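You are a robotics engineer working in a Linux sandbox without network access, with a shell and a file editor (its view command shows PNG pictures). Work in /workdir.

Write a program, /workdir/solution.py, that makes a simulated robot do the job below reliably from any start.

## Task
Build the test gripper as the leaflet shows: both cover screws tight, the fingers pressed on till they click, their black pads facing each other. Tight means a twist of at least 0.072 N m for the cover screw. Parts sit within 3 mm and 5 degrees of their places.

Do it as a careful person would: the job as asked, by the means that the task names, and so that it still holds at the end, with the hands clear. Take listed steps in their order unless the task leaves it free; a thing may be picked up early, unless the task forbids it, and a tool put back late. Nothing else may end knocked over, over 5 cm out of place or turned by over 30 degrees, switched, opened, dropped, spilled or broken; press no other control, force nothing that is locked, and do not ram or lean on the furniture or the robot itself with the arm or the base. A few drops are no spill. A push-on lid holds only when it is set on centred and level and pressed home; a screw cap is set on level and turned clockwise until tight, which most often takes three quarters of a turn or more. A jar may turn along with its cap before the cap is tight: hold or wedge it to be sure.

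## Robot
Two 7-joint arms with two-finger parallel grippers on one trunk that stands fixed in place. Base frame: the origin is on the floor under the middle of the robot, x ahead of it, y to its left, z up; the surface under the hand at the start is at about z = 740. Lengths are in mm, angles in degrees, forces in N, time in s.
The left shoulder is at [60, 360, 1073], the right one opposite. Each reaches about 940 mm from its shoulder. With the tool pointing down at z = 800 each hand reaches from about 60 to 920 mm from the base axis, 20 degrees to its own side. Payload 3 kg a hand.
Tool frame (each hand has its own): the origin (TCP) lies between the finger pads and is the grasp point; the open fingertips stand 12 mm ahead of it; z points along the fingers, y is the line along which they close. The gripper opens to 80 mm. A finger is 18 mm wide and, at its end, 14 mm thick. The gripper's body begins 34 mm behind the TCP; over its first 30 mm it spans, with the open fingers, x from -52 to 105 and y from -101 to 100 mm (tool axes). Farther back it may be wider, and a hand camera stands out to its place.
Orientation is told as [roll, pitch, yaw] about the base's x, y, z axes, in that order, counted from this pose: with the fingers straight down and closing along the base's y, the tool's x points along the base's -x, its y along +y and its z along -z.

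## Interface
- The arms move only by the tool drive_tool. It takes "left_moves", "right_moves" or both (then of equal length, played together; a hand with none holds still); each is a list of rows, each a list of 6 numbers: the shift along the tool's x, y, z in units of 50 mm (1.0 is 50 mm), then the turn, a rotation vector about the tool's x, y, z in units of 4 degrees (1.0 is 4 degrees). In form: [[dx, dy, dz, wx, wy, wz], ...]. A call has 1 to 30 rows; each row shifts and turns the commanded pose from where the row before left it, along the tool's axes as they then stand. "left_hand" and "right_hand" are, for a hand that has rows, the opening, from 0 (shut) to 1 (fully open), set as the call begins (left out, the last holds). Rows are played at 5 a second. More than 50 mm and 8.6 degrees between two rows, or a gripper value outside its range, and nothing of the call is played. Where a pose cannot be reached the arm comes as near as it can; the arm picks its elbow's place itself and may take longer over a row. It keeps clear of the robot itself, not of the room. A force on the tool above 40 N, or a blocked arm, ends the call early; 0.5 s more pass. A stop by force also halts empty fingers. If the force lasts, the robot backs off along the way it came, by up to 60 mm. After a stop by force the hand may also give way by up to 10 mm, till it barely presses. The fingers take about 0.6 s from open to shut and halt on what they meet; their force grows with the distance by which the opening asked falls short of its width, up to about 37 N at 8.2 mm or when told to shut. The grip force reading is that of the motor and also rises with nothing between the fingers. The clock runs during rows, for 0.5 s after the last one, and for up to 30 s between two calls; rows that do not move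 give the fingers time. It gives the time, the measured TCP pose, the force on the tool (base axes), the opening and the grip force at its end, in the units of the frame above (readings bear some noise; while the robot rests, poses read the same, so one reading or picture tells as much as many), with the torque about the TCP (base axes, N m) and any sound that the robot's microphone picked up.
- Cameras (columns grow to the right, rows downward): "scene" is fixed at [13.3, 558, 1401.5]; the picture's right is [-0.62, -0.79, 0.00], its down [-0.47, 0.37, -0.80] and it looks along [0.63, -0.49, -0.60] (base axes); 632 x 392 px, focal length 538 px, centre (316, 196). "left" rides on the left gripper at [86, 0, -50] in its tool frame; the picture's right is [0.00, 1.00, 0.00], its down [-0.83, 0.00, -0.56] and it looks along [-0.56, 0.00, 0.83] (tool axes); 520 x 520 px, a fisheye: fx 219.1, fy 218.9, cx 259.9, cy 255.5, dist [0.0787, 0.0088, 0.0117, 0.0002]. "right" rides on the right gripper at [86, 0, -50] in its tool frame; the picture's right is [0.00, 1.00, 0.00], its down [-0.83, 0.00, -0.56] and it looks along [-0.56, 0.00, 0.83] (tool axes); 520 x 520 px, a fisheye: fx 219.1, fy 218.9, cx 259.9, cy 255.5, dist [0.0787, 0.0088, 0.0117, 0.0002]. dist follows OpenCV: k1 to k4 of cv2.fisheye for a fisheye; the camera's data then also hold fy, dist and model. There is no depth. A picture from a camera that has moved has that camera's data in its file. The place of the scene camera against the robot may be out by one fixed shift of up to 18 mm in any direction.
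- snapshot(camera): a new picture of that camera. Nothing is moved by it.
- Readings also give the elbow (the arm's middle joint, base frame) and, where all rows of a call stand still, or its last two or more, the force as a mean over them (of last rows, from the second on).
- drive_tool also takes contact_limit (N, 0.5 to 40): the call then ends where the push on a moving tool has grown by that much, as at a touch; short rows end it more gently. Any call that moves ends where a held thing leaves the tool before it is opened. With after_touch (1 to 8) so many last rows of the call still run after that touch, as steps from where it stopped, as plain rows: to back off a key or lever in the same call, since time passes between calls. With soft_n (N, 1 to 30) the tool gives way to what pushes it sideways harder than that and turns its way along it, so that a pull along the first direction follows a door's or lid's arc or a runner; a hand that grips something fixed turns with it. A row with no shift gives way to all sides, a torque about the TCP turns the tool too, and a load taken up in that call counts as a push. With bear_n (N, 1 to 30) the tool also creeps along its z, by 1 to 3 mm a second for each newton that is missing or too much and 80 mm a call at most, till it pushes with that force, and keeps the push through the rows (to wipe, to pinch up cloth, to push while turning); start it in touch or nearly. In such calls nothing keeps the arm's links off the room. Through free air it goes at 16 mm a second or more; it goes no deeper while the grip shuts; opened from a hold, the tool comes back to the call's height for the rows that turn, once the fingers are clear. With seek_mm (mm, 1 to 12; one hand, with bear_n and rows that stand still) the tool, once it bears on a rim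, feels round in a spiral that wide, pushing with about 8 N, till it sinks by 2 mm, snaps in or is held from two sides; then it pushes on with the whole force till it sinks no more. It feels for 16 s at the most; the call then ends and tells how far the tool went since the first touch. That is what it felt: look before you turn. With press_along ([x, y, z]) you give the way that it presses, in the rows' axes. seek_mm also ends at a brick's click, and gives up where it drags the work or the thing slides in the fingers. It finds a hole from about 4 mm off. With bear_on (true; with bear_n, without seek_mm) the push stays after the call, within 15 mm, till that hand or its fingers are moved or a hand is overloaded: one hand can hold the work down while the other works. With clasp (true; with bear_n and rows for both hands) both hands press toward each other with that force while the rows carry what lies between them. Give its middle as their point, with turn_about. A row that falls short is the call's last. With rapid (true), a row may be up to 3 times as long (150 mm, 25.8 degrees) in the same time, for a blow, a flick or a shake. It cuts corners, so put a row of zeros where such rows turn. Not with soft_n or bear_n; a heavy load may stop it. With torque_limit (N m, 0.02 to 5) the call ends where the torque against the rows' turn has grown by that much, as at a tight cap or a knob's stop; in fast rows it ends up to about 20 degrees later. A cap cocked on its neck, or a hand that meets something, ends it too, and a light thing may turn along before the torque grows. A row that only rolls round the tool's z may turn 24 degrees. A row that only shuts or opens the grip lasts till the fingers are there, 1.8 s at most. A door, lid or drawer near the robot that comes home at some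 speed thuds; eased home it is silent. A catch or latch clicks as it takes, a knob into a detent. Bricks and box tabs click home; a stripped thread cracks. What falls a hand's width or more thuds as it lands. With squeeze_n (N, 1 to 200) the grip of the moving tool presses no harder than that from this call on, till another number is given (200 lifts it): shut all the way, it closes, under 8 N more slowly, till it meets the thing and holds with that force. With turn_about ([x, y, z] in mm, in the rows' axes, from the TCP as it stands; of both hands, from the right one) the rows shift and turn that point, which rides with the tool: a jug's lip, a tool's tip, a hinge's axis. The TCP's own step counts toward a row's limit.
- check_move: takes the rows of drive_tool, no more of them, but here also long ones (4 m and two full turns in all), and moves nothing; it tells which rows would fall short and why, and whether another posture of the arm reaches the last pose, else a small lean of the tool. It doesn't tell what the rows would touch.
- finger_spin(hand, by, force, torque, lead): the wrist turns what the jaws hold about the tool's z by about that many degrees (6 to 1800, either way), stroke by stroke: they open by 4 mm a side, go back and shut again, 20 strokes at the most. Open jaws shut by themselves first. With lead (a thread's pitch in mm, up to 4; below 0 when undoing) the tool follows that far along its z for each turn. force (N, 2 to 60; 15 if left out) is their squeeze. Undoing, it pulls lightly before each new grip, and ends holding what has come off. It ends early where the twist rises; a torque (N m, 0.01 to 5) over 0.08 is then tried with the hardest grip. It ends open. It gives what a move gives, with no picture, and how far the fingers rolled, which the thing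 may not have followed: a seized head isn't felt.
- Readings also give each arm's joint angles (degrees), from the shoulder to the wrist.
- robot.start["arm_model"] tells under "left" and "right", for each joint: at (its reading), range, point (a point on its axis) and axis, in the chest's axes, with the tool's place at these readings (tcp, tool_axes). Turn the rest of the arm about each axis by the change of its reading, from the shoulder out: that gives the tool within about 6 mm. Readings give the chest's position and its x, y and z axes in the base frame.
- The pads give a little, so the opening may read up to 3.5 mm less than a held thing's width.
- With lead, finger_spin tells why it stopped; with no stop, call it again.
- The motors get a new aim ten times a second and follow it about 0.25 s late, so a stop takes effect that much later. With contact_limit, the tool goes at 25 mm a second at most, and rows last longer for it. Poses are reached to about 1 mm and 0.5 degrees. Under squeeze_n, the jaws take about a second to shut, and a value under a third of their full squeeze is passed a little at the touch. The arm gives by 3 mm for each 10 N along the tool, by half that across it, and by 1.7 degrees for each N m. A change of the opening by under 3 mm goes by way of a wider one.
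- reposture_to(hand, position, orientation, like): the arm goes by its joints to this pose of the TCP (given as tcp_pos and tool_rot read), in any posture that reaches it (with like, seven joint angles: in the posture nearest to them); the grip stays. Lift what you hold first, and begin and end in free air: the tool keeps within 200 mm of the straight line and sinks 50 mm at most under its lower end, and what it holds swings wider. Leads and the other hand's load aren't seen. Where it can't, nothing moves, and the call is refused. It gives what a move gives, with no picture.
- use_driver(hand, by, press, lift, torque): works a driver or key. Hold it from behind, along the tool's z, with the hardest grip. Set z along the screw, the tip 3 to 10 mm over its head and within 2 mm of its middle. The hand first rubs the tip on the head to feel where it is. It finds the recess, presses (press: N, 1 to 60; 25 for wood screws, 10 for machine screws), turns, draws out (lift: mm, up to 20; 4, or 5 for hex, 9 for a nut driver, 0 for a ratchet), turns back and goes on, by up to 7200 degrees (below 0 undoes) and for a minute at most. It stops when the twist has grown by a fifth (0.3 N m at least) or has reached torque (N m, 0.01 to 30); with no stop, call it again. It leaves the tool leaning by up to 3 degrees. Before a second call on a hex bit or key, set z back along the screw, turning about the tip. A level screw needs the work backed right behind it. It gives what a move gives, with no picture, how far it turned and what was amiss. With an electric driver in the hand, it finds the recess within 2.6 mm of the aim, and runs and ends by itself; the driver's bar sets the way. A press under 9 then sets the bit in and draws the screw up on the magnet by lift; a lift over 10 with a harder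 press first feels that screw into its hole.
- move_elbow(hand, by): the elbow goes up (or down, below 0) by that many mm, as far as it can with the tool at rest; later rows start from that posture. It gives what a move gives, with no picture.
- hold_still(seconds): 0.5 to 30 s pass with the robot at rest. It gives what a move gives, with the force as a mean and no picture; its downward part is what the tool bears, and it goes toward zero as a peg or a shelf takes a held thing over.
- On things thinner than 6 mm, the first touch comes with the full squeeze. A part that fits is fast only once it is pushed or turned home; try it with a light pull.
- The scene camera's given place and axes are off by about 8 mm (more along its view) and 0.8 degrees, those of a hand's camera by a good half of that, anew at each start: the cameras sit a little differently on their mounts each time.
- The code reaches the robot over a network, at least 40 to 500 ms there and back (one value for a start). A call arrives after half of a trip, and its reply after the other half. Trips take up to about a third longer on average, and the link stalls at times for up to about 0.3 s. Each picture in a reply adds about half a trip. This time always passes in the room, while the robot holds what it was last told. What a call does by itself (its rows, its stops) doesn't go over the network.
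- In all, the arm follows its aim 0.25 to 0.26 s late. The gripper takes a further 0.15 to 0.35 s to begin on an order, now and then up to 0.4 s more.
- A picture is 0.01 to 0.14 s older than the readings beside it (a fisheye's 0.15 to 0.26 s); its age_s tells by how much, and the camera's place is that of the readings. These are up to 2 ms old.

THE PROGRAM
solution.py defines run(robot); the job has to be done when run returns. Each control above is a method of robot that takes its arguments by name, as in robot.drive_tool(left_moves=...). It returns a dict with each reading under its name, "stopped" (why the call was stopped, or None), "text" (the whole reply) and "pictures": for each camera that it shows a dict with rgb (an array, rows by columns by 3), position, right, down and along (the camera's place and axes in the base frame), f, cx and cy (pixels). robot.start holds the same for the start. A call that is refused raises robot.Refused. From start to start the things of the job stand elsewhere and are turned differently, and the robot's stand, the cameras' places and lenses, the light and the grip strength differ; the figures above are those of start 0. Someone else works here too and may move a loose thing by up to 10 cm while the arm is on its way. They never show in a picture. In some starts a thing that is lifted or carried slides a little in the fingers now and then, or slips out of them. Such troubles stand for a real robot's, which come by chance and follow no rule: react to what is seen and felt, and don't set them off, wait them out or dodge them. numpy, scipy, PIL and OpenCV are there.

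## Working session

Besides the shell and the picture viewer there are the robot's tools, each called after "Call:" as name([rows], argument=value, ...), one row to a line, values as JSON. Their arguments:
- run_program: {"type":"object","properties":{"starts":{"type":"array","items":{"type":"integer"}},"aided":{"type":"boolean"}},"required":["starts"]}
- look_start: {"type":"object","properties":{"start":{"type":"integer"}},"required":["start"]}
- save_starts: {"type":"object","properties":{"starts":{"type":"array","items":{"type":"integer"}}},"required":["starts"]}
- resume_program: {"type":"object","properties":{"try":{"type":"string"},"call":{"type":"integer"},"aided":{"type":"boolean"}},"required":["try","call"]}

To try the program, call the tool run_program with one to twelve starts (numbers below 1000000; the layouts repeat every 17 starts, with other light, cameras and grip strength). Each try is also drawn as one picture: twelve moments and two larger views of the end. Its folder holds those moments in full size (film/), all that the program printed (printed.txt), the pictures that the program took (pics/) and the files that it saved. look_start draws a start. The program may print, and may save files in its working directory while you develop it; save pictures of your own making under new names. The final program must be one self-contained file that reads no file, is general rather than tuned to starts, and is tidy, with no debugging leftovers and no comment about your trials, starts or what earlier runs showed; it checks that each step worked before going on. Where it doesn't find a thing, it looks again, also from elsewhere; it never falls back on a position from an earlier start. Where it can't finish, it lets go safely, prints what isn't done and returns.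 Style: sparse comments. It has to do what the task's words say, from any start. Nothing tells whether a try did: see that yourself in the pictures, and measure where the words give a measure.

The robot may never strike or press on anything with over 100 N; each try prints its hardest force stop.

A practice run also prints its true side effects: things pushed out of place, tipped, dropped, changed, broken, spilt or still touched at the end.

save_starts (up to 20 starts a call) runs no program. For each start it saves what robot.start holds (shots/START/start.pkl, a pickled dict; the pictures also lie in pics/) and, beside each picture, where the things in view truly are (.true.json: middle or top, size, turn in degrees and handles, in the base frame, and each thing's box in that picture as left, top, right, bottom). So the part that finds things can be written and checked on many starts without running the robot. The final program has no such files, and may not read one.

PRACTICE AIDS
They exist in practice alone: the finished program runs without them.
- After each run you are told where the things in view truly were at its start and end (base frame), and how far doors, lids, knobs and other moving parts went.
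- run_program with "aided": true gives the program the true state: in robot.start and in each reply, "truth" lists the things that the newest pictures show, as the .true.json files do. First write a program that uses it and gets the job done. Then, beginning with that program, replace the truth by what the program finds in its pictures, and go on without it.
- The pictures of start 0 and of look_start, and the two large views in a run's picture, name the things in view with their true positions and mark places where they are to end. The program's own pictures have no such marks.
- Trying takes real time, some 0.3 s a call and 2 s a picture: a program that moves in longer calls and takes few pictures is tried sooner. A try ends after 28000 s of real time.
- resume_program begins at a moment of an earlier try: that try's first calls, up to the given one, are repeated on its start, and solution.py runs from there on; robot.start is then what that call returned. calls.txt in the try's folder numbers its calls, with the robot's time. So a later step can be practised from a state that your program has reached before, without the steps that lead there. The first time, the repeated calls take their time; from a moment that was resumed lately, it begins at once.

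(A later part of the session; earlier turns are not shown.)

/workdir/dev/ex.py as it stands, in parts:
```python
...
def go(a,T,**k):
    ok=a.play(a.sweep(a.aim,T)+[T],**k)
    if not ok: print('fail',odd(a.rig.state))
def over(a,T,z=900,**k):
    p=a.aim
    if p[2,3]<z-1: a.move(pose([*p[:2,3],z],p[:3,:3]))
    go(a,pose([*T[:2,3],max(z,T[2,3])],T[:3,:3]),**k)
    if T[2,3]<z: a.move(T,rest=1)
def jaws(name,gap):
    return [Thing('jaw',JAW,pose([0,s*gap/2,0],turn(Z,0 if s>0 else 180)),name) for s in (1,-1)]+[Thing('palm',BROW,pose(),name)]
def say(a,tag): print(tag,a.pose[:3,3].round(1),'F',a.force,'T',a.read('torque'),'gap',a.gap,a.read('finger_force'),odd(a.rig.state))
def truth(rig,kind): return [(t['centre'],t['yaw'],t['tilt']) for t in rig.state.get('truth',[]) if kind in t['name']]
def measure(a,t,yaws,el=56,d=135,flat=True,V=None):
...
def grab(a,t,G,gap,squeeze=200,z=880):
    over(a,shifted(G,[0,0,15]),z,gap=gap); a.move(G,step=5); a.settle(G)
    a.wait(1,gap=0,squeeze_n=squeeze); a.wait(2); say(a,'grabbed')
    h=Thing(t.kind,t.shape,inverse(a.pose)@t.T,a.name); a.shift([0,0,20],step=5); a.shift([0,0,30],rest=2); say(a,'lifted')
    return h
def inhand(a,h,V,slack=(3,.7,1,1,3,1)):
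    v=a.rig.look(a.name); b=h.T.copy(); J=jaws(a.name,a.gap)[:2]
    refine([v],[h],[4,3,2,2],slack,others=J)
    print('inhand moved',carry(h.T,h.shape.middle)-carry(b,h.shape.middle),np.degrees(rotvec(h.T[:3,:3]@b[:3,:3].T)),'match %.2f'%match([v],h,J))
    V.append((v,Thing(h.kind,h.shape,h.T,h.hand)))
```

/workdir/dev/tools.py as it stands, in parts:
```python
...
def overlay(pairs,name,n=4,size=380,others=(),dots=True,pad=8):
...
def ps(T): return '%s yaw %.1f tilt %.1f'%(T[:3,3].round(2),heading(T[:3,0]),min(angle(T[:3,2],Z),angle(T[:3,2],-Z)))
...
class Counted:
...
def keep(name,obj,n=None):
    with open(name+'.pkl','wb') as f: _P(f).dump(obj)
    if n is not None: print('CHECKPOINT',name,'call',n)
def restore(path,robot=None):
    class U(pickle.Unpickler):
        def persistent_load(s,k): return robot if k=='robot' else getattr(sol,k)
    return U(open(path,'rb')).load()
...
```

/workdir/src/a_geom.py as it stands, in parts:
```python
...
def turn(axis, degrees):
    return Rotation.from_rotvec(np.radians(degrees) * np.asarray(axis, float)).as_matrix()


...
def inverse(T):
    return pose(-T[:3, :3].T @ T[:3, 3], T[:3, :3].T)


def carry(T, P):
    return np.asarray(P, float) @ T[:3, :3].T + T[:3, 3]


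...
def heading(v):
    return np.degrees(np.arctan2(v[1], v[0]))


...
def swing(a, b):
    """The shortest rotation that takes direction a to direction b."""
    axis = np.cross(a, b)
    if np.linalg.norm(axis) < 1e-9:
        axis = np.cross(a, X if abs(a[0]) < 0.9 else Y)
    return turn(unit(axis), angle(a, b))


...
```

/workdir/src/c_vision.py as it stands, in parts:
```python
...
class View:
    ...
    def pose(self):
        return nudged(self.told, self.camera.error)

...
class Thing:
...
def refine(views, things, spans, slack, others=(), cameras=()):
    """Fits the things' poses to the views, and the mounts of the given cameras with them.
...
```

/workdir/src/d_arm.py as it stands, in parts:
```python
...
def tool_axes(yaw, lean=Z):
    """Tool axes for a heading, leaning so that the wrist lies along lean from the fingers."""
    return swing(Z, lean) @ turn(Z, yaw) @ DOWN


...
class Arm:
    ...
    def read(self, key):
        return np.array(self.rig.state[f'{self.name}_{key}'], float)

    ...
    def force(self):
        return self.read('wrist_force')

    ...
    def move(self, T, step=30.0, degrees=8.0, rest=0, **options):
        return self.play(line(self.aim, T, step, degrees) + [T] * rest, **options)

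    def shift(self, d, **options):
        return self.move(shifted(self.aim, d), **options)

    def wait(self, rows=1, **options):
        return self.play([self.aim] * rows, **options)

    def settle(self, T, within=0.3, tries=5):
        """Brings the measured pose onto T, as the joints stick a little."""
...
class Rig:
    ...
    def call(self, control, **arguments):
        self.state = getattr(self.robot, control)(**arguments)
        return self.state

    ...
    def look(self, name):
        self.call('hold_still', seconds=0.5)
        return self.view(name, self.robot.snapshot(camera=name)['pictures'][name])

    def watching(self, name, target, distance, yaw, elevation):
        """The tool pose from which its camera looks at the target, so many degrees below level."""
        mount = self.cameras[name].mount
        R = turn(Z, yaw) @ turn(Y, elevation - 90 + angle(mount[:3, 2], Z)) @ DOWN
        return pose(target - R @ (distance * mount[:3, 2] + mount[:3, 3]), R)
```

```bash
cd /workdir; cat runs/016_start3/printed.txt | sed "s/'stops so far[^']*',\?//"
```

```text
left [ 520.3   60.4 1029.7] F [ 0.3 -0.3  0. ] T [-0.01  0.02  0.01] gap 33.3 22.5 []
right [ 481.1 -252.5 1000.4] F [-0.4  0.3 -0.2] T [0.01 0.   0.  ] gap 79.8 0.0 []
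[[  1.     0.    -0.01   4.98]
 [ -0.    -1.    -0.01   0.5 ]
 [ -0.01   0.01  -1.   172.12]
 [  0.     0.     0.     1.  ]] 0.5420074497212896 [{'name': 'kit screwdriver', 'centre': [521.0, 61.0, 960.0], 'size': [204.0, 34.0, 31.0], 'yaw': -65.0, 'tilt': 89, 'foot_top_z': [857.0, 1062.0], 'handles': [[520.0, 63.0, 1016.0]]}]
fail ['right hand out of reach, approached as far as the arm can: row 6 (row 6: the arm would meet the other arm; short by 4.0 mm and 1.0 degrees)', ]
own [  6.02   1.82 171.11]
both [[  1.     0.    -0.04   9.54]
 [ -0.    -1.    -0.01   1.83]
 [ -0.04   0.01  -1.   170.  ]
 [  0.     0.     0.     1.  ]]
[557.95  -5.87 796.11] yaw -94.9 tilt 0.6
over [ 527.    59.8 1025.6] F [-0.6  1.8 -0.6] T [-0.16 -0.03 -0.08] gap 33.3 22.9 ['left hand out of reach, approached as far as the arm can: row 1 (row 1: the arm would meet the other arm; short by 3.0 mm and 0.0 degrees)', ]
CHECKPOINT over call 577
driven [528.   65.1 997.7] F [-0.8  0.7 -0.8] T [ 0.   -0.01  0.03] gap 33.3 23.0 ['the left forearm leant on something, up to 23 N',  'turned: 0.0', 'stopped: the wrist has no room to roll']
10.600000000000023 [ -0.1  -1.1 -89.8]
[([564.0, 51.0, 802.0], -10.0, 0), ([553.0, -63.0, 797.0], -37.0, 0), ([529.0, 67.0, 923.0], -64.0, 89)] [([558.0, -6.0, 776.0], -95.0, 0)]
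both [ 11.03   1.51 170.27]
CHECKPOINT driven0 call 582
```

View /workdir/runs/016_start3/o.png

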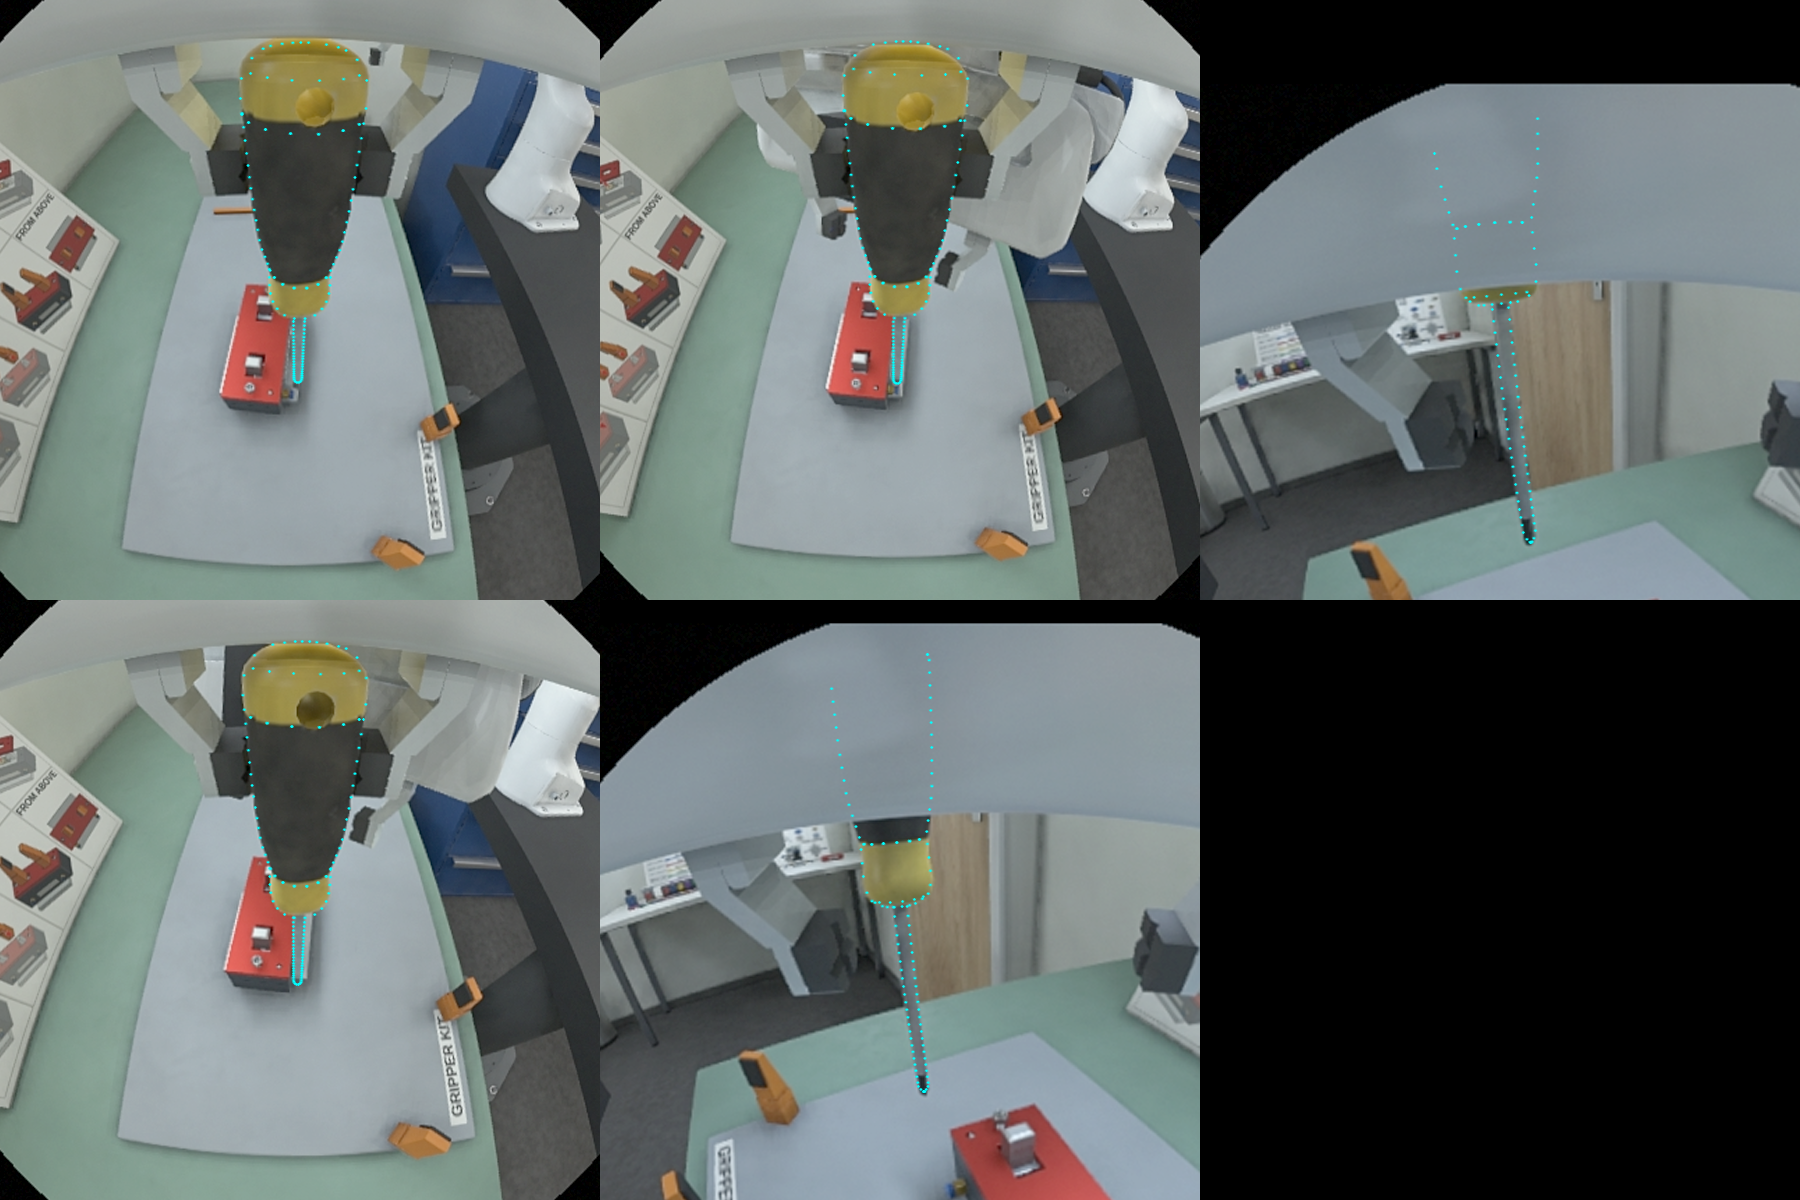

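```bash
cd /workdir && cat > solution.py <<'EOF'
import sys; sys.path.insert(0,'/workdir/dev')
from ex import *
def run(robot):
    robot=Counted(robot,557)
    rig,T,cover,g,home=restore('/workdir/runs/014_start3/taken.pkl',robot); L,R=rig.arms['left'],rig.arms['right']; O=[]
    rig.call('hold_still',seconds=.5); say(L,'left'); say(R,'right')
    if L.gap<20: return
    g.T=pose([8,1,171],turn(Y,2.5)@turn(X,180)); J=jaws('left',L.gap)+jaws('right',80)
    def above(x,dz,yaw=-90):
        Rt=tool_axes(yaw)
        return pose(carry(cover.T,[x,0,dz])-Rt@g.T[:3,3],Rt)
    go(R,rig.watching('right',carry(cover.T,[0,0,40]),370,80,25))
    vs=[]
    for yaw in (0,-90):
        go(L,above(-57,50,yaw)); vs+=[rig.look('right')]
    vs+=[rig.look('left')]
    refine(vs,[g],[8,6,4,3,2,2],(4,2,4,3,4,.1),others=J); print('both',g.T); O+=[(v,Thing('d',DRIVER,g.T,'left')) for v in vs]
    L.move(above(-57,21),step=5); L.settle(above(-57,21)); say(L,'over'); keep('over',(rig,T,cover,g,home),robot.n)
    for k in range(3):
        t=rig.state['clock']; rig.call('use_driver',hand='left',by=3600,press=10,lift=4,torque=0.15); say(L,'driven'); print(rig.state['clock']-t,L.read('tool_rot')); L.aim=L.pose
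        vs=[rig.look('left'),rig.look('right')]; print(truth(rig,'screw'),truth(rig,'body')); refine(vs,[g],[8,6,4,3,2,2],(2,1,4,2,4,.1),others=J); print('both',g.T[:3,3]); O+=[(v,Thing('d',DRIVER,g.T,'left')) for v in vs]
        keep('driven%d'%k,(rig,T,cover,g,home),robot.n); break
    overlay(O,'o.png',3,600,pad=30)
EOF
```

```text
(no output)
```

Call:
resume_program(try="014_start3", call=557, aided=true)

```text
start 3: the program ran to its end; ended at 825 s after 19 calls; force stops 0; side effects: grip driver is still touched; picture: runs/017_start3/film.png
truly, at the start (base frame, mm): gripper body middle [581.0, -82.0, 776.0], turned -179.0 degrees; pinion middle [417.0, -7.0, 755.0], turned 103.0 degrees; red cover middle [627.0, -304.0, 761.0], turned -90.0 degrees; jaw rack middle [674.0, 124.0, 767.0], turned 103.0 degrees; jaw rack middle [743.0, -36.0, 757.0], turned 72.0 degrees; gripper finger middle [380.0, 81.0, 783.0], turned 12.0 degrees; cover screw middle [384.0, -16.0, 759.0], turned 46.0 degrees; gripper finger middle [438.0, 194.0, 783.0], turned -129.0 degrees; cover screw middle [413.0, -87.0, 759.0], turned -17.0 degrees; kit screwdriver middle [457.0, -274.0, 765.0], turned -90.0 degrees; gripper kit board middle [531.0, -104.0, 749.0], turned -90.0 degrees
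truly, at the end (base frame, mm): gripper body middle [558.0, -6.0, 776.0], turned -95.0 degrees; red cover middle [558.0, -6.0, 799.0], turned -95.0 degrees; jaw rack middle [559.0, 9.0, 801.0], turned -96.0 degrees; jaw rack middle [557.0, -21.0, 801.0], turned 84.0 degrees; gripper finger middle [380.0, 81.0, 783.0], turned 12.0 degrees; cover screw middle [564.0, 51.0, 800.0], turned 82.0 degrees; gripper finger middle [438.0, 194.0, 783.0], turned -129.0 degrees; cover screw middle [553.0, -63.0, 797.0], turned -37.0 degrees; kit screwdriver middle [560.0, 53.0, 914.0], turned 173.0 degrees; gripper kit board middle [531.0, -104.0, 749.0], turned -90.0 degrees; leaflet middle [918.0, -5.0, 873.0], turned -91.0 degrees
left [ 520.3   60.4 1029.7] F [ 0.3 -0.3  0. ] T [-0.01  0.02  0.01] gap 33.3 22.5 ['stops so far: 2, the hardest at 46 N']
right [ 481.1 -252.5 1000.4] F [-0.4  0.3 -0.2] T [0.01 0.   0.  ] gap 79.8 0.0 ['stops so far: 2, the hardest at 46 N']
both [[  1.     0.    -0.06  10.44]
 [ -0.    -1.    -0.01   1.49]
 [ -0.06   0.01  -1.   171.  ]
 [  0.     0.     0.     1.  ]]
over [561.6  40.2 987.4] F [ 1.   0.  -1.4] T [-0.03  0.02 -0.03] gap 33.3 22.9 ['stops so far: 2, the hardest at 46 N']
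CHECKPOINT over call 571
driven [561.4  52.6 983.4] F [ 0.1 -0.5  0.1] T [0.   0.03 0.03] gap 33.2 22.9 ['stops so far: 2, the hardest at 46 N', 'turned: 649.0']
56.39999999999998 [ -0.4  -4.5 167.5]
[([564.0, 51.0, 800.0], 82.0, 0), ([553.0, -63.0, 797.0], -37.0, 0), ([560.0, 53.0, 914.0], 173.0, 87)] [([558.0, -6.0, 776.0], -95.0, 0)]
both [ 15.97   1.78 170.03]
CHECKPOINT driven0 call 576
```

```bash
cd /workdir; cat runs/017_start3/printed.txt | sed "s/'stops so far[^']*',\?//"
```

```text
left [ 520.3   60.4 1029.7] F [ 0.3 -0.3  0. ] T [-0.01  0.02  0.01] gap 33.3 22.5 []
right [ 481.1 -252.5 1000.4] F [-0.4  0.3 -0.2] T [0.01 0.   0.  ] gap 79.8 0.0 []
both [[  1.     0.    -0.06  10.44]
 [ -0.    -1.    -0.01   1.49]
 [ -0.06   0.01  -1.   171.  ]
 [  0.     0.     0.     1.  ]]
over [561.6  40.2 987.4] F [ 1.   0.  -1.4] T [-0.03  0.02 -0.03] gap 33.3 22.9 []
CHECKPOINT over call 571
driven [561.4  52.6 983.4] F [ 0.1 -0.5  0.1] T [0.   0.03 0.03] gap 33.2 22.9 [ 'turned: 649.0']
56.39999999999998 [ -0.4  -4.5 167.5]
[([564.0, 51.0, 800.0], 82.0, 0), ([553.0, -63.0, 797.0], -37.0, 0), ([560.0, 53.0, 914.0], 173.0, 87)] [([558.0, -6.0, 776.0], -95.0, 0)]
both [ 15.97   1.78 170.03]
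CHECKPOINT driven0 call 576
```

```bash
cd /workdir && cat > solution.py <<'EOF'
import sys; sys.path.insert(0,'/workdir/dev')
from ex import *
def run(robot):
    robot=Counted(robot,557)
    rig,T,cover,g,home=restore('/workdir/runs/014_start3/taken.pkl',robot); L,R=rig.arms['left'],rig.arms['right']; O=[]
    rig.call('hold_still',seconds=.5); say(L,'left'); say(R,'right')
    if L.gap<20: return
    g.T=pose([10,1,171],turn(Y,3.3)@turn(X,180)); J=jaws('left',L.gap)+jaws('right',80)
    def above(x,dz,yaw=-90):
        Rt=tool_axes(yaw); Rt=swing(Rt@g.T[:3,2],Z)@Rt
        return pose(carry(cover.T,[x,0,dz])-Rt@g.T[:3,3],Rt)
    go(R,rig.watching('right',carry(cover.T,[0,0,40]),400,80,25))
    def tip(x):
        vs=[]; L.aim=L.pose; L.shift([0,0,15])
        for yaw in (0,-90):
            go(L,above(x,45,yaw)); vs+=[rig.look('right')]
        refine(vs,[g],[8,6,4,3,2,2],(4,2,4,3,4,.1),others=J); print('tip',g.T[:3,3],truth(rig,'screw'),truth(rig,'body'))
    for tq in (.1,.15,.15,.2,.3,.5,1):
        tip(57); L.move(above(57,16),step=5); L.settle(above(57,16))
        t=rig.state['clock']; rig.call('use_driver',hand='left',by=720,press=8,lift=4,torque=tq); say(L,'driven %s'%tq); print(rig.state['clock']-t,L.read('tool_rot'),robot.n)
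    tip(57)
EOF
```

```text
(no output)
```

Call:
resume_program(try="014_start3", call=557, aided=true)

```text
start 3: the program ran to its end; ended at 987 s after 97 calls; force stops 0; side effects: grip driver is still touched; picture: runs/018_start3/film.png
truly, at the start (base frame, mm): gripper body middle [581.0, -82.0, 776.0], turned -179.0 degrees; pinion middle [417.0, -7.0, 755.0], turned 103.0 degrees; red cover middle [627.0, -304.0, 761.0], turned -90.0 degrees; jaw rack middle [674.0, 124.0, 767.0], turned 103.0 degrees; jaw rack middle [743.0, -36.0, 757.0], turned 72.0 degrees; gripper finger middle [380.0, 81.0, 783.0], turned 12.0 degrees; cover screw middle [384.0, -16.0, 759.0], turned 46.0 degrees; gripper finger middle [438.0, 194.0, 783.0], turned -129.0 degrees; cover screw middle [413.0, -87.0, 759.0], turned -17.0 degrees; kit screwdriver middle [457.0, -274.0, 765.0], turned -90.0 degrees; gripper kit board middle [531.0, -104.0, 749.0], turned -90.0 degrees
truly, at the end (base frame, mm): gripper body middle [569.0, -7.0, 776.0], turned -115.0 degrees; red cover middle [568.0, -6.0, 799.0], turned -115.0 degrees; jaw rack middle [575.0, 8.0, 801.0], turned -115.0 degrees; jaw rack middle [562.0, -21.0, 801.0], turned 66.0 degrees; gripper finger middle [380.0, 81.0, 783.0], turned 12.0 degrees; cover screw middle [592.0, 45.0, 802.0], turned -29.0 degrees; gripper finger middle [438.0, 194.0, 783.0], turned -129.0 degrees; kit screwdriver middle [553.0, -66.0, 942.0], turned -99.0 degrees; gripper kit board middle [531.0, -104.0, 749.0], turned -90.0 degrees; leaflet middle [918.0, -5.0, 873.0], turned -91.0 degrees
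0, -6.0, 776.0], -95.0, 0)]
driven 0.1 [553.6 -53.5 975.4] F [-0.2 -0.4 -0.3] T [ 0.08 -0.02 -0.01] gap 32.3 23.2 ['stops so far: 2, the hardest at 46 N', 'turned: 5.0', 'stopped: the twist has grown']
20.199999999999932 [   2.    -5.3 -144.9] 572
tip [ 10.24   1.31 170.95] [([564.0, 51.0, 802.0], -10.0, 0), ([553.0, -64.0, 943.0], -88.0, 86)] [([558.0, -6.0, 776.0], -95.0, 0)]
driven 0.15 [554.4 -54.9 975.4] F [0.5 0.3 0. ] T [-0.03  0.02  0.03] gap 32.3 22.5 ['stops so far: 2, the hardest at 46 N', 'turned: 0.0', 'stopped: the twist has grown']
15.599999999999909 [   1.7   -5.3 -155.8] 582
tip [ 11.38   1.43 170.63] [([564.0, 51.0, 802.0], -10.0, 0), ([552.0, -63.0, 941.0], -94.0, 86)] [([558.0, -6.0, 776.0], -95.0, 0)]
driven 0.15 [553.6 -55.5 975.3] F [-0.5  0.1 -0.8] T [-0.02  0.02 -0.03] gap 31.6 23.0 ['stops so far: 2, the hardest at 46 N', 'turned: 0.0', 'stopped: the twist has grown']
14.399999999999977 [   2.    -5.1 -159. ] 594
tip [ 11.84   0.56 170.93] [([564.0, 51.0, 802.0], -10.0, 0), ([552.0, -65.0, 942.0], -96.0, 86)] [([558.0, -6.0, 776.0], -95.0, 0)]
driven 0.2 [555.4 -55.7 975.6] F [-1.2  0.4  1.1] T [0.02 0.05 0.05] gap 31.6 23.0 ['stops so far: 2, the hardest at 46 N', 'turned: 0.0', 'stopped: the twist has grown']
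14.699999999999932 [   2.1   -5.1 -168.2] 605
tip [ 11.74   0.16 170.79] [([564.0, 51.0, 802.0], -10.0, 0), ([552.0, -65.0, 942.0], -97.0, 86)] [([558.0, -6.0, 776.0], -95.0, 0)]
driven 0.3 [554.3 -56.3 975.5] F [-0.3  1.2  0.3] T [ 0.    0.03 -0.04] gap 31.6 23.1 ['stops so far: 2, the hardest at 46 N', 'turned: 4.0', 'stopped: the twist has grown']
13.899999999999977 [   2.2   -4.3 -177.9] 619
tip [ 11.41  -0.46 170.7 ] [([564.0, 51.0, 802.0], -10.0, 0), ([552.0, -65.0, 942.0], -95.0, 86)] [([558.0, -6.0, 776.0], -95.0, 0)]
driven 0.5 [555.  -54.7 975.3] F [-1.3  0.4  0.6] T [-0.04  0.06  0.04] gap 31.6 23.0 ['stops so far: 2, the hardest at 46 N', 'turned: 4.0', 'stopped: the twist has grown']
10.899999999999977 [  0.   -6.7 -98.7] 633
tip [ 12.22  -0.48 170.68] [([564.0, 51.0, 802.0], -10.0, 0), ([553.0, -66.0, 942.0], -96.0, 87)] [([558.0, -6.0, 776.0], -95.0, 0)]
driven 1 [548.2 -54.9 975. ] F [-1.3 -0.5  0.8] T [-0.02  0.1  -0.01] gap 32.1 22.9 ['stops so far: 2, the hardest at 46 N', 'turned: 42.0', 'stopped: the bit has left its recess']
15.299999999999955 [   1.4   -5.4 -147.9] 647
tip [ 11.32  -1.91 170.51] [([592.0, 45.0, 802.0], -29.0, 0), ([553.0, -66.0, 942.0], -99.0, 86)] [([569.0, -7.0, 776.0], -115.0, 0)]
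```

```bash
cd /workdir; cat runs/018_start3/printed.txt | sed "s/'stops so far[^']*',\?//"
```

```text
left [ 520.3   60.4 1029.7] F [ 0.3 -0.3  0. ] T [-0.01  0.02  0.01] gap 33.3 22.5 []
right [ 481.1 -252.5 1000.4] F [-0.4  0.3 -0.2] T [0.01 0.   0.  ] gap 79.8 0.0 []
tip [  9.42   1.39 171.18] [([564.0, 51.0, 802.0], -10.0, 0), ([553.0, -65.0, 942.0], -77.0, 86)] [([558.0, -6.0, 776.0], -95.0, 0)]
driven 0.1 [553.6 -53.5 975.4] F [-0.2 -0.4 -0.3] T [ 0.08 -0.02 -0.01] gap 32.3 23.2 [ 'turned: 5.0', 'stopped: the twist has grown']
20.199999999999932 [   2.    -5.3 -144.9] 572
tip [ 10.24   1.31 170.95] [([564.0, 51.0, 802.0], -10.0, 0), ([553.0, -64.0, 943.0], -88.0, 86)] [([558.0, -6.0, 776.0], -95.0, 0)]
driven 0.15 [554.4 -54.9 975.4] F [0.5 0.3 0. ] T [-0.03  0.02  0.03] gap 32.3 22.5 [ 'turned: 0.0', 'stopped: the twist has grown']
15.599999999999909 [   1.7   -5.3 -155.8] 582
tip [ 11.38   1.43 170.63] [([564.0, 51.0, 802.0], -10.0, 0), ([552.0, -63.0, 941.0], -94.0, 86)] [([558.0, -6.0, 776.0], -95.0, 0)]
driven 0.15 [553.6 -55.5 975.3] F [-0.5  0.1 -0.8] T [-0.02  0.02 -0.03] gap 31.6 23.0 [ 'turned: 0.0', 'stopped: the twist has grown']
14.399999999999977 [   2.    -5.1 -159. ] 594
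tip [ 11.84   0.56 170.93] [([564.0, 51.0, 802.0], -10.0, 0), ([552.0, -65.0, 942.0], -96.0, 86)] [([558.0, -6.0, 776.0], -95.0, 0)]
driven 0.2 [555.4 -55.7 975.6] F [-1.2  0.4  1.1] T [0.02 0.05 0.05] gap 31.6 23.0 [ 'turned: 0.0', 'stopped: the twist has grown']
14.699999999999932 [   2.1   -5.1 -168.2] 605
tip [ 11.74   0.16 170.79] [([564.0, 51.0, 802.0], -10.0, 0), ([552.0, -65.0, 942.0], -97.0, 86)] [([558.0, -6.0, 776.0], -95.0, 0)]
driven 0.3 [554.3 -56.3 975.5] F [-0.3  1.2  0.3] T [ 0.    0.03 -0.04] gap 31.6 23.1 [ 'turned: 4.0', 'stopped: the twist has grown']
13.899999999999977 [   2.2   -4.3 -177.9] 619
tip [ 11.41  -0.46 170.7 ] [([564.0, 51.0, 802.0], -10.0, 0), ([552.0, -65.0, 942.0], -95.0, 86)] [([558.0, -6.0, 776.0], -95.0, 0)]
driven 0.5 [555.  -54.7 975.3] F [-1.3  0.4  0.6] T [-0.04  0.06  0.04] gap 31.6 23.0 [ 'turned: 4.0', 'stopped: the twist has grown']
10.899999999999977 [  0.   -6.7 -98.7] 633
tip [ 12.22  -0.48 170.68] [([564.0, 51.0, 802.0], -10.0, 0), ([553.0, -66.0, 942.0], -96.0, 87)] [([558.0, -6.0, 776.0], -95.0, 0)]
driven 1 [548.2 -54.9 975. ] F [-1.3 -0.5  0.8] T [-0.02  0.1  -0.01] gap 32.1 22.9 [ 'turned: 42.0', 'stopped: the bit has left its recess']
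15.299999999999955 [   1.4   -5.4 -147.9] 647
tip [ 11.32  -1.91 170.51] [([592.0, 45.0, 802.0], -29.0, 0), ([553.0, -66.0, 942.0], -99.0, 86)] [([569.0, -7.0, 776.0], -115.0, 0)]
```

```bash
cd /workdir
cat > solution.py <<'EOF'
import sys; sys.path.insert(0,'/workdir/dev')
from ex import *
def run(robot):
    robot=Counted(robot,468)
    rig,T,cover=restore('/workdir/runs/012_start3/s44.pkl',robot); L,R=rig.arms['left'],rig.arms['right']; O=[]
    R.shift([0,0,80]); R.wait(1,gap=80)
    racks=[Thing('rack',RACK,cover.T@pose(R=turn(Z,a))@pose([-35,0,-12])) for a in (180,0)]
    vs=[]
    for yaw in (90,0):
        go(R,rig.watching('right',carry(cover.T,[0,0,10]),150,yaw,60)); vs.append(rig.look('right'))
    body=Thing('body',BODY,cover.T); J=jaws('right',80)
    refine(vs,[cover],[4,3,2,2],[3,3,.05,.05,.05,3],others=J+racks); refine(vs,racks,[4,3,2,2],[3,3,.1,.1,.1,1],others=J+[cover,body]); print([ps(inverse(cover.T)@r.T) for r in racks]); O+=[(vs[1],r) for r in racks]
    F=sorted([t for t in T if t.kind=='finger'],key=lambda t:t.T[1,3])
    for a,f,r in zip((R,L),F,racks):
        y=heading(f.T[:3,0]); measure(a,f,[y+60,y],V=O,el=50,d=160)
        h=grab(a,f,f.T@pose([1,0,37],tool_axes(0)),40,z=900); inhand(a,h,O)
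        G=lambda z:r.T@pose([0,0,z])@inverse(h.T)
        over(a,G(45),900); inhand(a,h,O); a.move(G(37),step=3); a.settle(G(37)); keep('finger',(rig,T,cover,racks,h),robot.n)
        a.shift([0,0,-25],step=1.5,contact_limit=4); say(a,'touch'); print(ps(inverse(cover.T)@a.pose@h.T))
        for k in range(14):
            ok=a.shift([0,0,-1],rest=2); say(a,'press'); print('   ',ps(inverse(cover.T)@a.pose@h.T))
            if a.force[2]>28 or not ok: break
        a.shift([0,0,a.force[2]*.3],rest=2); say(a,'eased'); inhand(a,h,O,(1,.5,4,1,3,1)); print('   ',ps(inverse(cover.T)@a.pose@h.T),truth(rig,'finger'))
        a.shift([0,0,4],step=.5,contact_limit=3); say(a,'pull'); a.wait(2); say(a,'pull')
        a.wait(1,gap=40); a.shift([0,0,60]); a.wait(1,gap=80); O.append((rig.look(a.name),Thing('f',FINGER,r.T@pose([0,0,18])))); print(truth(rig,'finger'),truth(rig,'rack'))
        go(a,pose([450,350*np.sign(a.model.shoulder[1]),1000],a.aim[:3,:3]))
    overlay(O,'o.png',5,360,pad=10)
EOF
```

```text
(no output)
```

Call:
resume_program(try="012_start3", call=468, aided=true)

```text
start 3: the program ran to its end; ended at 780 s after 119 calls; force stops 0; side effects: none; picture: runs/019_start3/film.png
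truly, at the start (base frame, mm): gripper body middle [581.0, -82.0, 776.0], turned -179.0 degrees; pinion middle [417.0, -7.0, 755.0], turned 103.0 degrees; red cover middle [627.0, -304.0, 761.0], turned -90.0 degrees; jaw rack middle [674.0, 124.0, 767.0], turned 103.0 degrees; jaw rack middle [743.0, -36.0, 757.0], turned 72.0 degrees; gripper finger middle [380.0, 81.0, 783.0], turned 12.0 degrees; cover screw middle [384.0, -16.0, 759.0], turned 46.0 degrees; gripper finger middle [438.0, 194.0, 783.0], turned -129.0 degrees; cover screw middle [413.0, -87.0, 759.0], turned -17.0 degrees; kit screwdriver middle [457.0, -274.0, 765.0], turned -90.0 degrees; gripper kit board middle [531.0, -104.0, 749.0], turned -90.0 degrees
truly, at the end (base frame, mm): gripper body middle [558.0, -6.0, 776.0], turned -95.0 degrees; red cover middle [558.0, -6.0, 799.0], turned -95.0 degrees; gripper finger middle [555.0, -37.0, 837.0], turned 84.0 degrees; cover screw middle [384.0, -16.0, 759.0], turned 46.0 degrees; gripper finger middle [561.0, 29.0, 837.0], turned -95.0 degrees; kit screwdriver middle [457.0, -274.0, 765.0], turned -90.0 degrees; gripper kit board middle [531.0, -104.0, 749.0], turned -90.0 degrees
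    [-34.81  -0.15  17.66] yaw 0.1 tilt 0.1
press [561.8  29.6 849.4] F [0.5 0.1 0.2] T [-0.03  0.    0.02] gap 22.0 23.0 ['stops so far: 1, the hardest at 40 N']
    [-35.04   0.14  16.37] yaw 0.1 tilt 0.1
press [561.8  29.6 849.4] F [-0.3 -0.5  0.2] T [-0.01 -0.02  0.01] gap 22.0 23.2 ['stops so far: 1, the hardest at 40 N']
    [-35.04   0.14  16.37] yaw 0.1 tilt 0.1
press [561.8  29.5 848.2] F [-0.3  0.4  0.1] T [-0.01  0.02  0.  ] gap 22.0 22.8 ['stops so far: 1, the hardest at 40 N']
    [-34.95   0.16  15.17] yaw 0.1 tilt 0.1
press [561.8  29.6 847.2] F [ 0.  -0.1  0.7] T [0.05 0.01 0.  ] gap 22.0 22.6 ['stops so far: 1, the hardest at 40 N']
    [-35.05   0.17  14.17] yaw 0.1 tilt 0.1
press [561.7  29.6 845.8] F [-0.5 -0.7  0.4] T [ 0.03 -0.02 -0.01] gap 22.0 23.6 ['stops so far: 1, the hardest at 40 N']
    [-35.05   0.08  12.77] yaw 0.1 tilt 0.1
press [561.9  29.5 844.7] F [0.  0.3 0.9] T [-0.04  0.02 -0.03] gap 22.0 23.0 ['stops so far: 1, the hardest at 40 N']
    [-34.97   0.3   11.67] yaw 0.1 tilt 0.1
press [561.9  29.5 844.7] F [ 0.   0.3 -1.2] T [-0.03  0.02 -0.02] gap 22.0 23.1 ['stops so far: 1, the hardest at 40 N']
    [-34.97   0.3   11.67] yaw 0.1 tilt 0.1
press [561.6  29.4 843.3] F [ 0.   0.1 -0.7] T [-0.02 -0.03 -0.01] gap 22.0 22.8 ['stops so far: 1, the hardest at 40 N']
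    [-34.85   0.02  10.27] yaw 0.1 tilt 0.1
press [561.6  29.5 842.2] F [ 0.4 -0.7  0. ] T [ 0.01  0.01 -0.01] gap 22.0 23.2 ['stops so far: 1, the hardest at 40 N']
    [-34.95   0.03   9.17] yaw 0.1 tilt 0.1
press [561.5  29.5 841.2] F [-0.2  0.6 -0.5] T [-0.03  0.03  0.01] gap 22.0 23.3 ['stops so far: 1, the hardest at 40 N']
    [-34.95  -0.06   8.17] yaw 0.1 tilt 0.1
press [561.8  29.4 840.4] F [0.  0.5 1.9] T [0.01 0.   0.02] gap 22.0 22.8 ['stops so far: 1, the hardest at 40 N']
    [-34.88   0.25   7.37] yaw 0.1 tilt 0.1
eased [561.   28.9 840.4] F [ 1.2 -0.3  1.1] T [ 0.   -0.01 -0.04] gap 22.0 22.9 ['stops so far: 1, the hardest at 40 N']
inhand moved [ 0.29  0.05 -0.43] [ 0.43 -1.53 -0.01] match 0.66
    [-33.72  -0.63   7.77] yaw 0.1 tilt 1.5 [([555.0, -37.0, 837.0], 84.0, 0), ([561.0, 29.0, 837.0], -95.0, 1)]
pull [561.6  29.7 844.4] F [-0.4  0.  -0.7] T [ 0.01  0.03 -0.01] gap 22.0 22.8 ['stops so far: 1, the hardest at 40 N']
pull [561.5  29.7 844.1] F [-0.4  0.6  0.5] T [ 0.04  0.02 -0.01] gap 22.0 23.0 ['stops so far: 1, the hardest at 40 N']
[([555.0, -37.0, 837.0], 84.0, 0), ([561.0, 29.0, 837.0], -95.0, 0)] [([557.0, -19.0, 801.0], 85.0, 0)]
```

```bash
cd /workdir; cat runs/019_start3/printed.txt | sed "s/'stops so far[^']*',\?//" | cut -c1-250
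```

```text
['[ 34.89  -0.55 -12.  ] yaw 179.7 tilt 0.0', '[-34.79  -0.31 -12.01] yaw -0.1 tilt 0.0']
measured finger [378.45  80.38 750.12] yaw 12.4 tilt 0.1 match 0.67
grabbed [379.5  80.5 786.8] F [-0.4 -0.7 -0.6] T [ 0.02 -0.05 -0.02] gap 22.0 22.4 []
lifted [379.   79.7 837.1] F [-0.1  0.4 -0.1] T [ 0.02 -0.03  0.03] gap 22.0 23.1 []
inhand moved [-1.4  -0.11  0.06] [ 0.16  1.36 -0.09] match 0.73
inhand moved [ 0.24 -0.06  0.46] [-0.01  4.8   0.02] match 0.74
CHECKPOINT finger call 507
touch [555.7 -40.3 858. ] F [ 0.6 -0.3  0.4] T [-0.02 -0.02 -0.01] gap 18.8 23.4 [ "stopped in row 3 (right hand): the force on the tool changed by as much as was asked; the commanded pose now lies on the row's line, as far along as the tool got"]
[34.52 -0.07 24.74] yaw 179.7 tilt 0.1
press [555.7 -40.8 858.1] F [-0.5 -0.3  1.9] T [0.   0.01 0.03] gap 18.8 22.9 []
    [34.95 -0.03 24.84] yaw 179.7 tilt 0.1
press [555.2 -41.8 856.8] F [ 0.  -0.8  2.5] T [-0.05 -0.03 -0.01] gap 18.8 24.0 []
    [36.12 -0.36 23.53] yaw 179.7 tilt 0.1
press [554.9 -41.3 855.3] F [0.7 0.3 0.2] T [0.   0.   0.02] gap 18.8 23.1 []
    [35.57 -0.75 22.03] yaw 179.7 tilt 0.1
press [555.8 -41.  854.3] F [-0.4 -0.1  0.2] T [ 0.    0.04 -0.03] gap 18.8 23.5 []
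    [35.13  0.13 21.04] yaw 179.7 tilt 0.1
press [556.4 -40.8 853.1] F [-0.4  0.  -0.2] T [ 0.    0.02 -0.01] gap 18.8 23.2 []
    [34.87  0.72 19.85] yaw 179.7 tilt 0.1
press [556.5 -41.  852.2] F [-0.9  0.4  0.1] T [-0.01  0.01  0.  ] gap 18.8 22.8 []
    [35.13  0.85 18.95] yaw 179.7 tilt 0.1
press [555.6 -41.4 851.1] F [ 0.3 -0.1 -0.9] T [ 0.   -0.02  0.01] gap 18.8 23.0 []
    [35.6   0.   17.84] yaw 179.7 tilt 0.1
press [555.5 -41.2 850. ] F [ 0.   0.1 -1. ] T [ 0.02  0.   -0.02] gap 18.8 23.3 []
    [35.4  -0.1  16.74] yaw 179.7 tilt 0.1
press [555.6 -41.1 849.1] F [ 0.6 -1.2 -0.2] T [0.   0.   0.03] gap 18.8 22.8 []
    [35.23 -0.   15.84] yaw 179.7 tilt 0.1
press [555.7 -41.3 848.2] F [-0.2  1.   0.6] T [-0.01  0.01  0.  ] gap 18.8 23.2 []
    [35.48  0.12 14.94] yaw 179.7 tilt 0.1
press [555.5 -41.2 847.4] F [-0.6  0.1  0. ] T [ 0.01 -0.01  0.  ] gap 18.8 23.6 []
    [35.39 -0.08 14.14] yaw 179.7 tilt 0.1
press [555.5 -41.2 846.8] F [-0.2 -0.2  0.5] T [0.   0.03 0.05] gap 18.8 22.7 []
    [35.39 -0.07 13.54] yaw 179.7 tilt 0.1
press [555.7 -41.4 846. ] F [-0.2 -0.2  0.9] T [ 0.    0.01 -0.01] gap 18.8 23.0 []
    [35.57  0.15 12.74] yaw 179.7 tilt 0.1
press [555.7 -41.2 845. ] F [-0.8 -0.2  1.5] T [-0.01 -0.04  0.  ] gap 18.8 23.0 []
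    [35.37  0.15 11.74] yaw 179.7 tilt 0.1
eased [555.3 -40.7 844.8] F [ 0.5 -0.4 -0.1] T [-0.07 -0.02 -0.02] gap 18.8 22.5 []
inhand moved [-0.13  0.08  0.09] [-0.5  -0.18  0.05] match 0.69
    [34.56 -0.67 11.46] yaw 179.7 tilt 0.6 [([555.0, -39.0, 838.0], 85.0, 6), ([438.0, 194.0, 783.0], -129.0, 0)]
pull [555.1 -40.5 845.4] F [-0.3 -0.2 -1.1] T [-0.03  0.02  0.01] gap 18.8 23.1 [ "stopped in row 5 (right hand): the force on the tool changed by as much as was asked; the commanded pose now lies on the row's line, as far along as the tool got"]
pull [555.  -40.5 845.5] F [-1.1  0.5 -0.9] T [-0.03  0.    0.  ] gap 18.8 22.6 []
[([555.0, -37.0, 837.0], 84.0, 0), ([438.0, 194.0, 783.0], -129.0, 0)] [([559.0, 10.0, 801.0], -95.0, 0), ([557.0, -19.0, 801.0], 85.0, 0)]
measured finger [438.71 195.45 750.58] yaw -131.2 tilt 0.1 match 0.72
grabbed [437.6 194.5 787.2] F [-0.3  0.5 -0.4] T [-0.03  0.04  0.02] gap 22.0 23.2 []
lifted [437.6 194.8 837. ] F [0.  0.5 0.3] T [-0.06 -0.02  0.01] gap 22.0 23.2 []
inhand moved [-1.37 -0.19  0.26] [-0.29 -1.05  0.06] match 0.67
inhand moved [-0.22 -0.01  0.17] [-0.07  0.86 -0.  ] match 0.65
CHECKPOINT finger call 561
touch [561.6  29.5 854.4] F [ 0.3 -0.2  1.2] T [-0.01 -0.01 -0.01] gap 22.0 23.1 [ "stopped in row 5 (left hand): the force on the tool changed by as much as was asked; the commanded pose now lies on the row's line, as far along as the tool got"]
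[-34.91  -0.1   21.37] yaw 0.1 tilt 0.1
press [561.9  29.4 853.6] F [ 0.9 -0.4  1.9] T [-0.03 -0.01 -0.02] gap 22.0 23.3 []
    [-34.84   0.21  20.57] yaw 0.1 tilt 0.1
press [561.8  29.  852.6] F [ 0.2 -0.4  2.5] T [-0.04 -0.02 -0.06] gap 22.0 22.9 []
    [-34.43   0.16  19.57] yaw 0.1 tilt 0.1
press [561.5  29.4 850.7] F [1.1 0.4 0.1] T [ 0.   -0.01 -0.01] gap 22.0 22.9 []
    [-34.81  -0.15  17.66] yaw 0.1 tilt 0.1
press [561.8  29.6 849.4] F [0.5 0.1 0.2] T [-0.03  0.    0.02] gap 22.0 23.0 []
    [-35.04   0.14  16.37] yaw 0.1 tilt 0.1
press [561.8  29.6 849.4] F [-0.3 -0.5  0.2] T [-0.01 -0.02  0.01] gap 22.0 23.2 []
    [-35.04   0.14  16.37] yaw 0.1 tilt 0.1
press [561.8  29.5 848.2] F [-0.3  0.4  0.1] T [-0.01  0.02  0.  ] gap 22.0 22.8 []
    [-34.95   0.16  15.17] yaw 0.1 tilt 0.1
press [561.8  29.6 847.2] F [ 0.  -0.1  0.7] T [0.05 0.01 0.  ] gap 22.0 22.6 []
    [-35.05   0.17  14.17] yaw 0.1 tilt 0.1
press [561.7  29.6 845.8] F [-0.5 -0.7  0.4] T [ 0.03 -0.02 -0.01] gap 22.0 23.6 []
    [-35.05   0.08  12.77] yaw 0.1 tilt 0.1
press [561.9  29.5 844.7] F [0.  0.3 0.9] T [-0.04  0.02 -0.03] gap 22.0 23.0 []
    [-34.97   0.3   11.67] yaw 0.1 tilt 0.1
press [561.9  29.5 844.7] F [ 0.   0.3 -1.2] T [-0.03  0.02 -0.02] gap 22.0 23.1 []
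    [-34.97   0.3   11.67] yaw 0.1 tilt 0.1
press [561.6  29.4 843.3] F [ 0.   0.1 -0.7] T [-0.02 -0.03 -0.01] gap 22.0 22.8 []
    [-34.85   0.02  10.27] yaw 0.1 tilt 0.1
press [561.6  29.5 842.2] F [ 0.4 -0.7  0. ] T [ 0.01  0.01 -0.01] gap 22.0 23.2 []
    [-34.95   0.03   9.17] yaw 0.1 tilt 0.1
press [561.5  29.5 841.2] F [-0.2  0.6 -0.5] T [-0.03  0.03  0.01] gap 22.0 23.3 []
    [-34.95  -0.06   8.17] yaw 0.1 tilt 0.1
press [561.8  29.4 840.4] F [0.  0.5 1.9] T [0.01 0.   0.02] gap 22.0 22.8 []
    [-34.88   0.25   7.37] yaw 0.1 tilt 0.1
eased [561.   28.9 840.4] F [ 1.2 -0.3  1.1] T [ 0.   -0.01 -0.04] gap 22.0 22.9 []
inhand moved [ 0.29  0.05 -0.43] [ 0.43 -1.53 -0.01] match 0.66
    [-33.72  -0.63   7.77] yaw 0.1 tilt 1.5 [([555.0, -37.0, 837.0], 84.0, 0), ([561.0, 29.0, 837.0], -95.0, 1)]
pull [561.6  29.7 844.4] F [-0.4  0.  -0.7] T [ 0.01  0.03 -0.01] gap 22.0 22.8 []
pull [561.5  29.7 844.1] F [-0.4  0.6  0.5] T [ 0.04  0.02 -0.01] gap 22.0 23.0 []
[([555.0, -37.0, 837.0], 84.0, 0), ([561.0, 29.0, 837.0], -95.0, 0)] [([557.0, -19.0, 801.0], 85.0, 0)]
```

```bash
cd /workdir && cat > solution.py <<'EOF'
import sys; sys.path.insert(0,'/workdir/dev')
from ex import *
def run(robot):
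    robot=Counted(robot,561)
    rig,T,cover,racks,h=restore('/workdir/runs/019_start3/finger.pkl',robot); a=L=rig.arms['left']; O=[]; r=racks[1]
    a.shift([0,0,-17],step=2,rest=1); say(a,'on')
    for k in range(14):
        ok=a.shift([0,0,-1.2],rest=2); say(a,'press'); print('   ',ps(inverse(cover.T)@a.pose@h.T))
        if a.force[2]>30 or not ok: break
    a.shift([0,0,a.force[2]*.3],rest=2); say(a,'eased'); inhand(a,h,O,(1,.5,4,1,3,1)); print('   ',ps(inverse(cover.T)@a.pose@h.T),truth(rig,'finger'))
    for k in range(4): a.shift([0,0,.7],rest=2); say(a,'pull')
    a.wait(1,gap=40); a.shift([0,0,60]); a.wait(1,gap=80); print(truth(rig,'finger'),truth(rig,'rack'))
    fs=[Thing('f',FINGER,r.T@pose([0,0,19])) for r in racks]; vs=[]
    for yaw,el in ((-90,45),(-30,40),(0,40)):
        go(a,rig.watching('left',carry(cover.T,[0,0,25]),210,yaw,el)); vs.append(rig.look('left'))
    refine(vs,[cover],[4,3,2,2],[3,3,.05,.05,.05,3],others=fs)
    refine(vs,fs,[4,3,2,2],[3]*6,others=fs+[cover]); print([ps(inverse(cover.T)@f.T) for f in fs],truth(rig,'finger')); O+=[(v,f) for f in fs for v in vs]
    # press on the top of the other finger with shut jaws
    P=pose(carry(fs[0].T,[5.5,0,66+12+4]),tool_axes(-5)); over(a,P,930,gap=0); a.settle(P); a.shift([0,0,-8],step=1,contact_limit=3); say(a,'top')
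    for k in range(10):
        ok=a.shift([0,0,-1.2],rest=2); say(a,'press')
        if a.force[2]>30 or not ok: break
    a.shift([0,0,50]); a.wait(1,gap=80); go(a,rig.watching('left',carry(cover.T,[0,0,25]),210,0,40)); v=rig.look('left'); O+=[(v,f) for f in fs]; print(truth(rig,'finger'))
    overlay(O,'o.png',5,360,pad=10)
EOF
```

```text
(no output)
```

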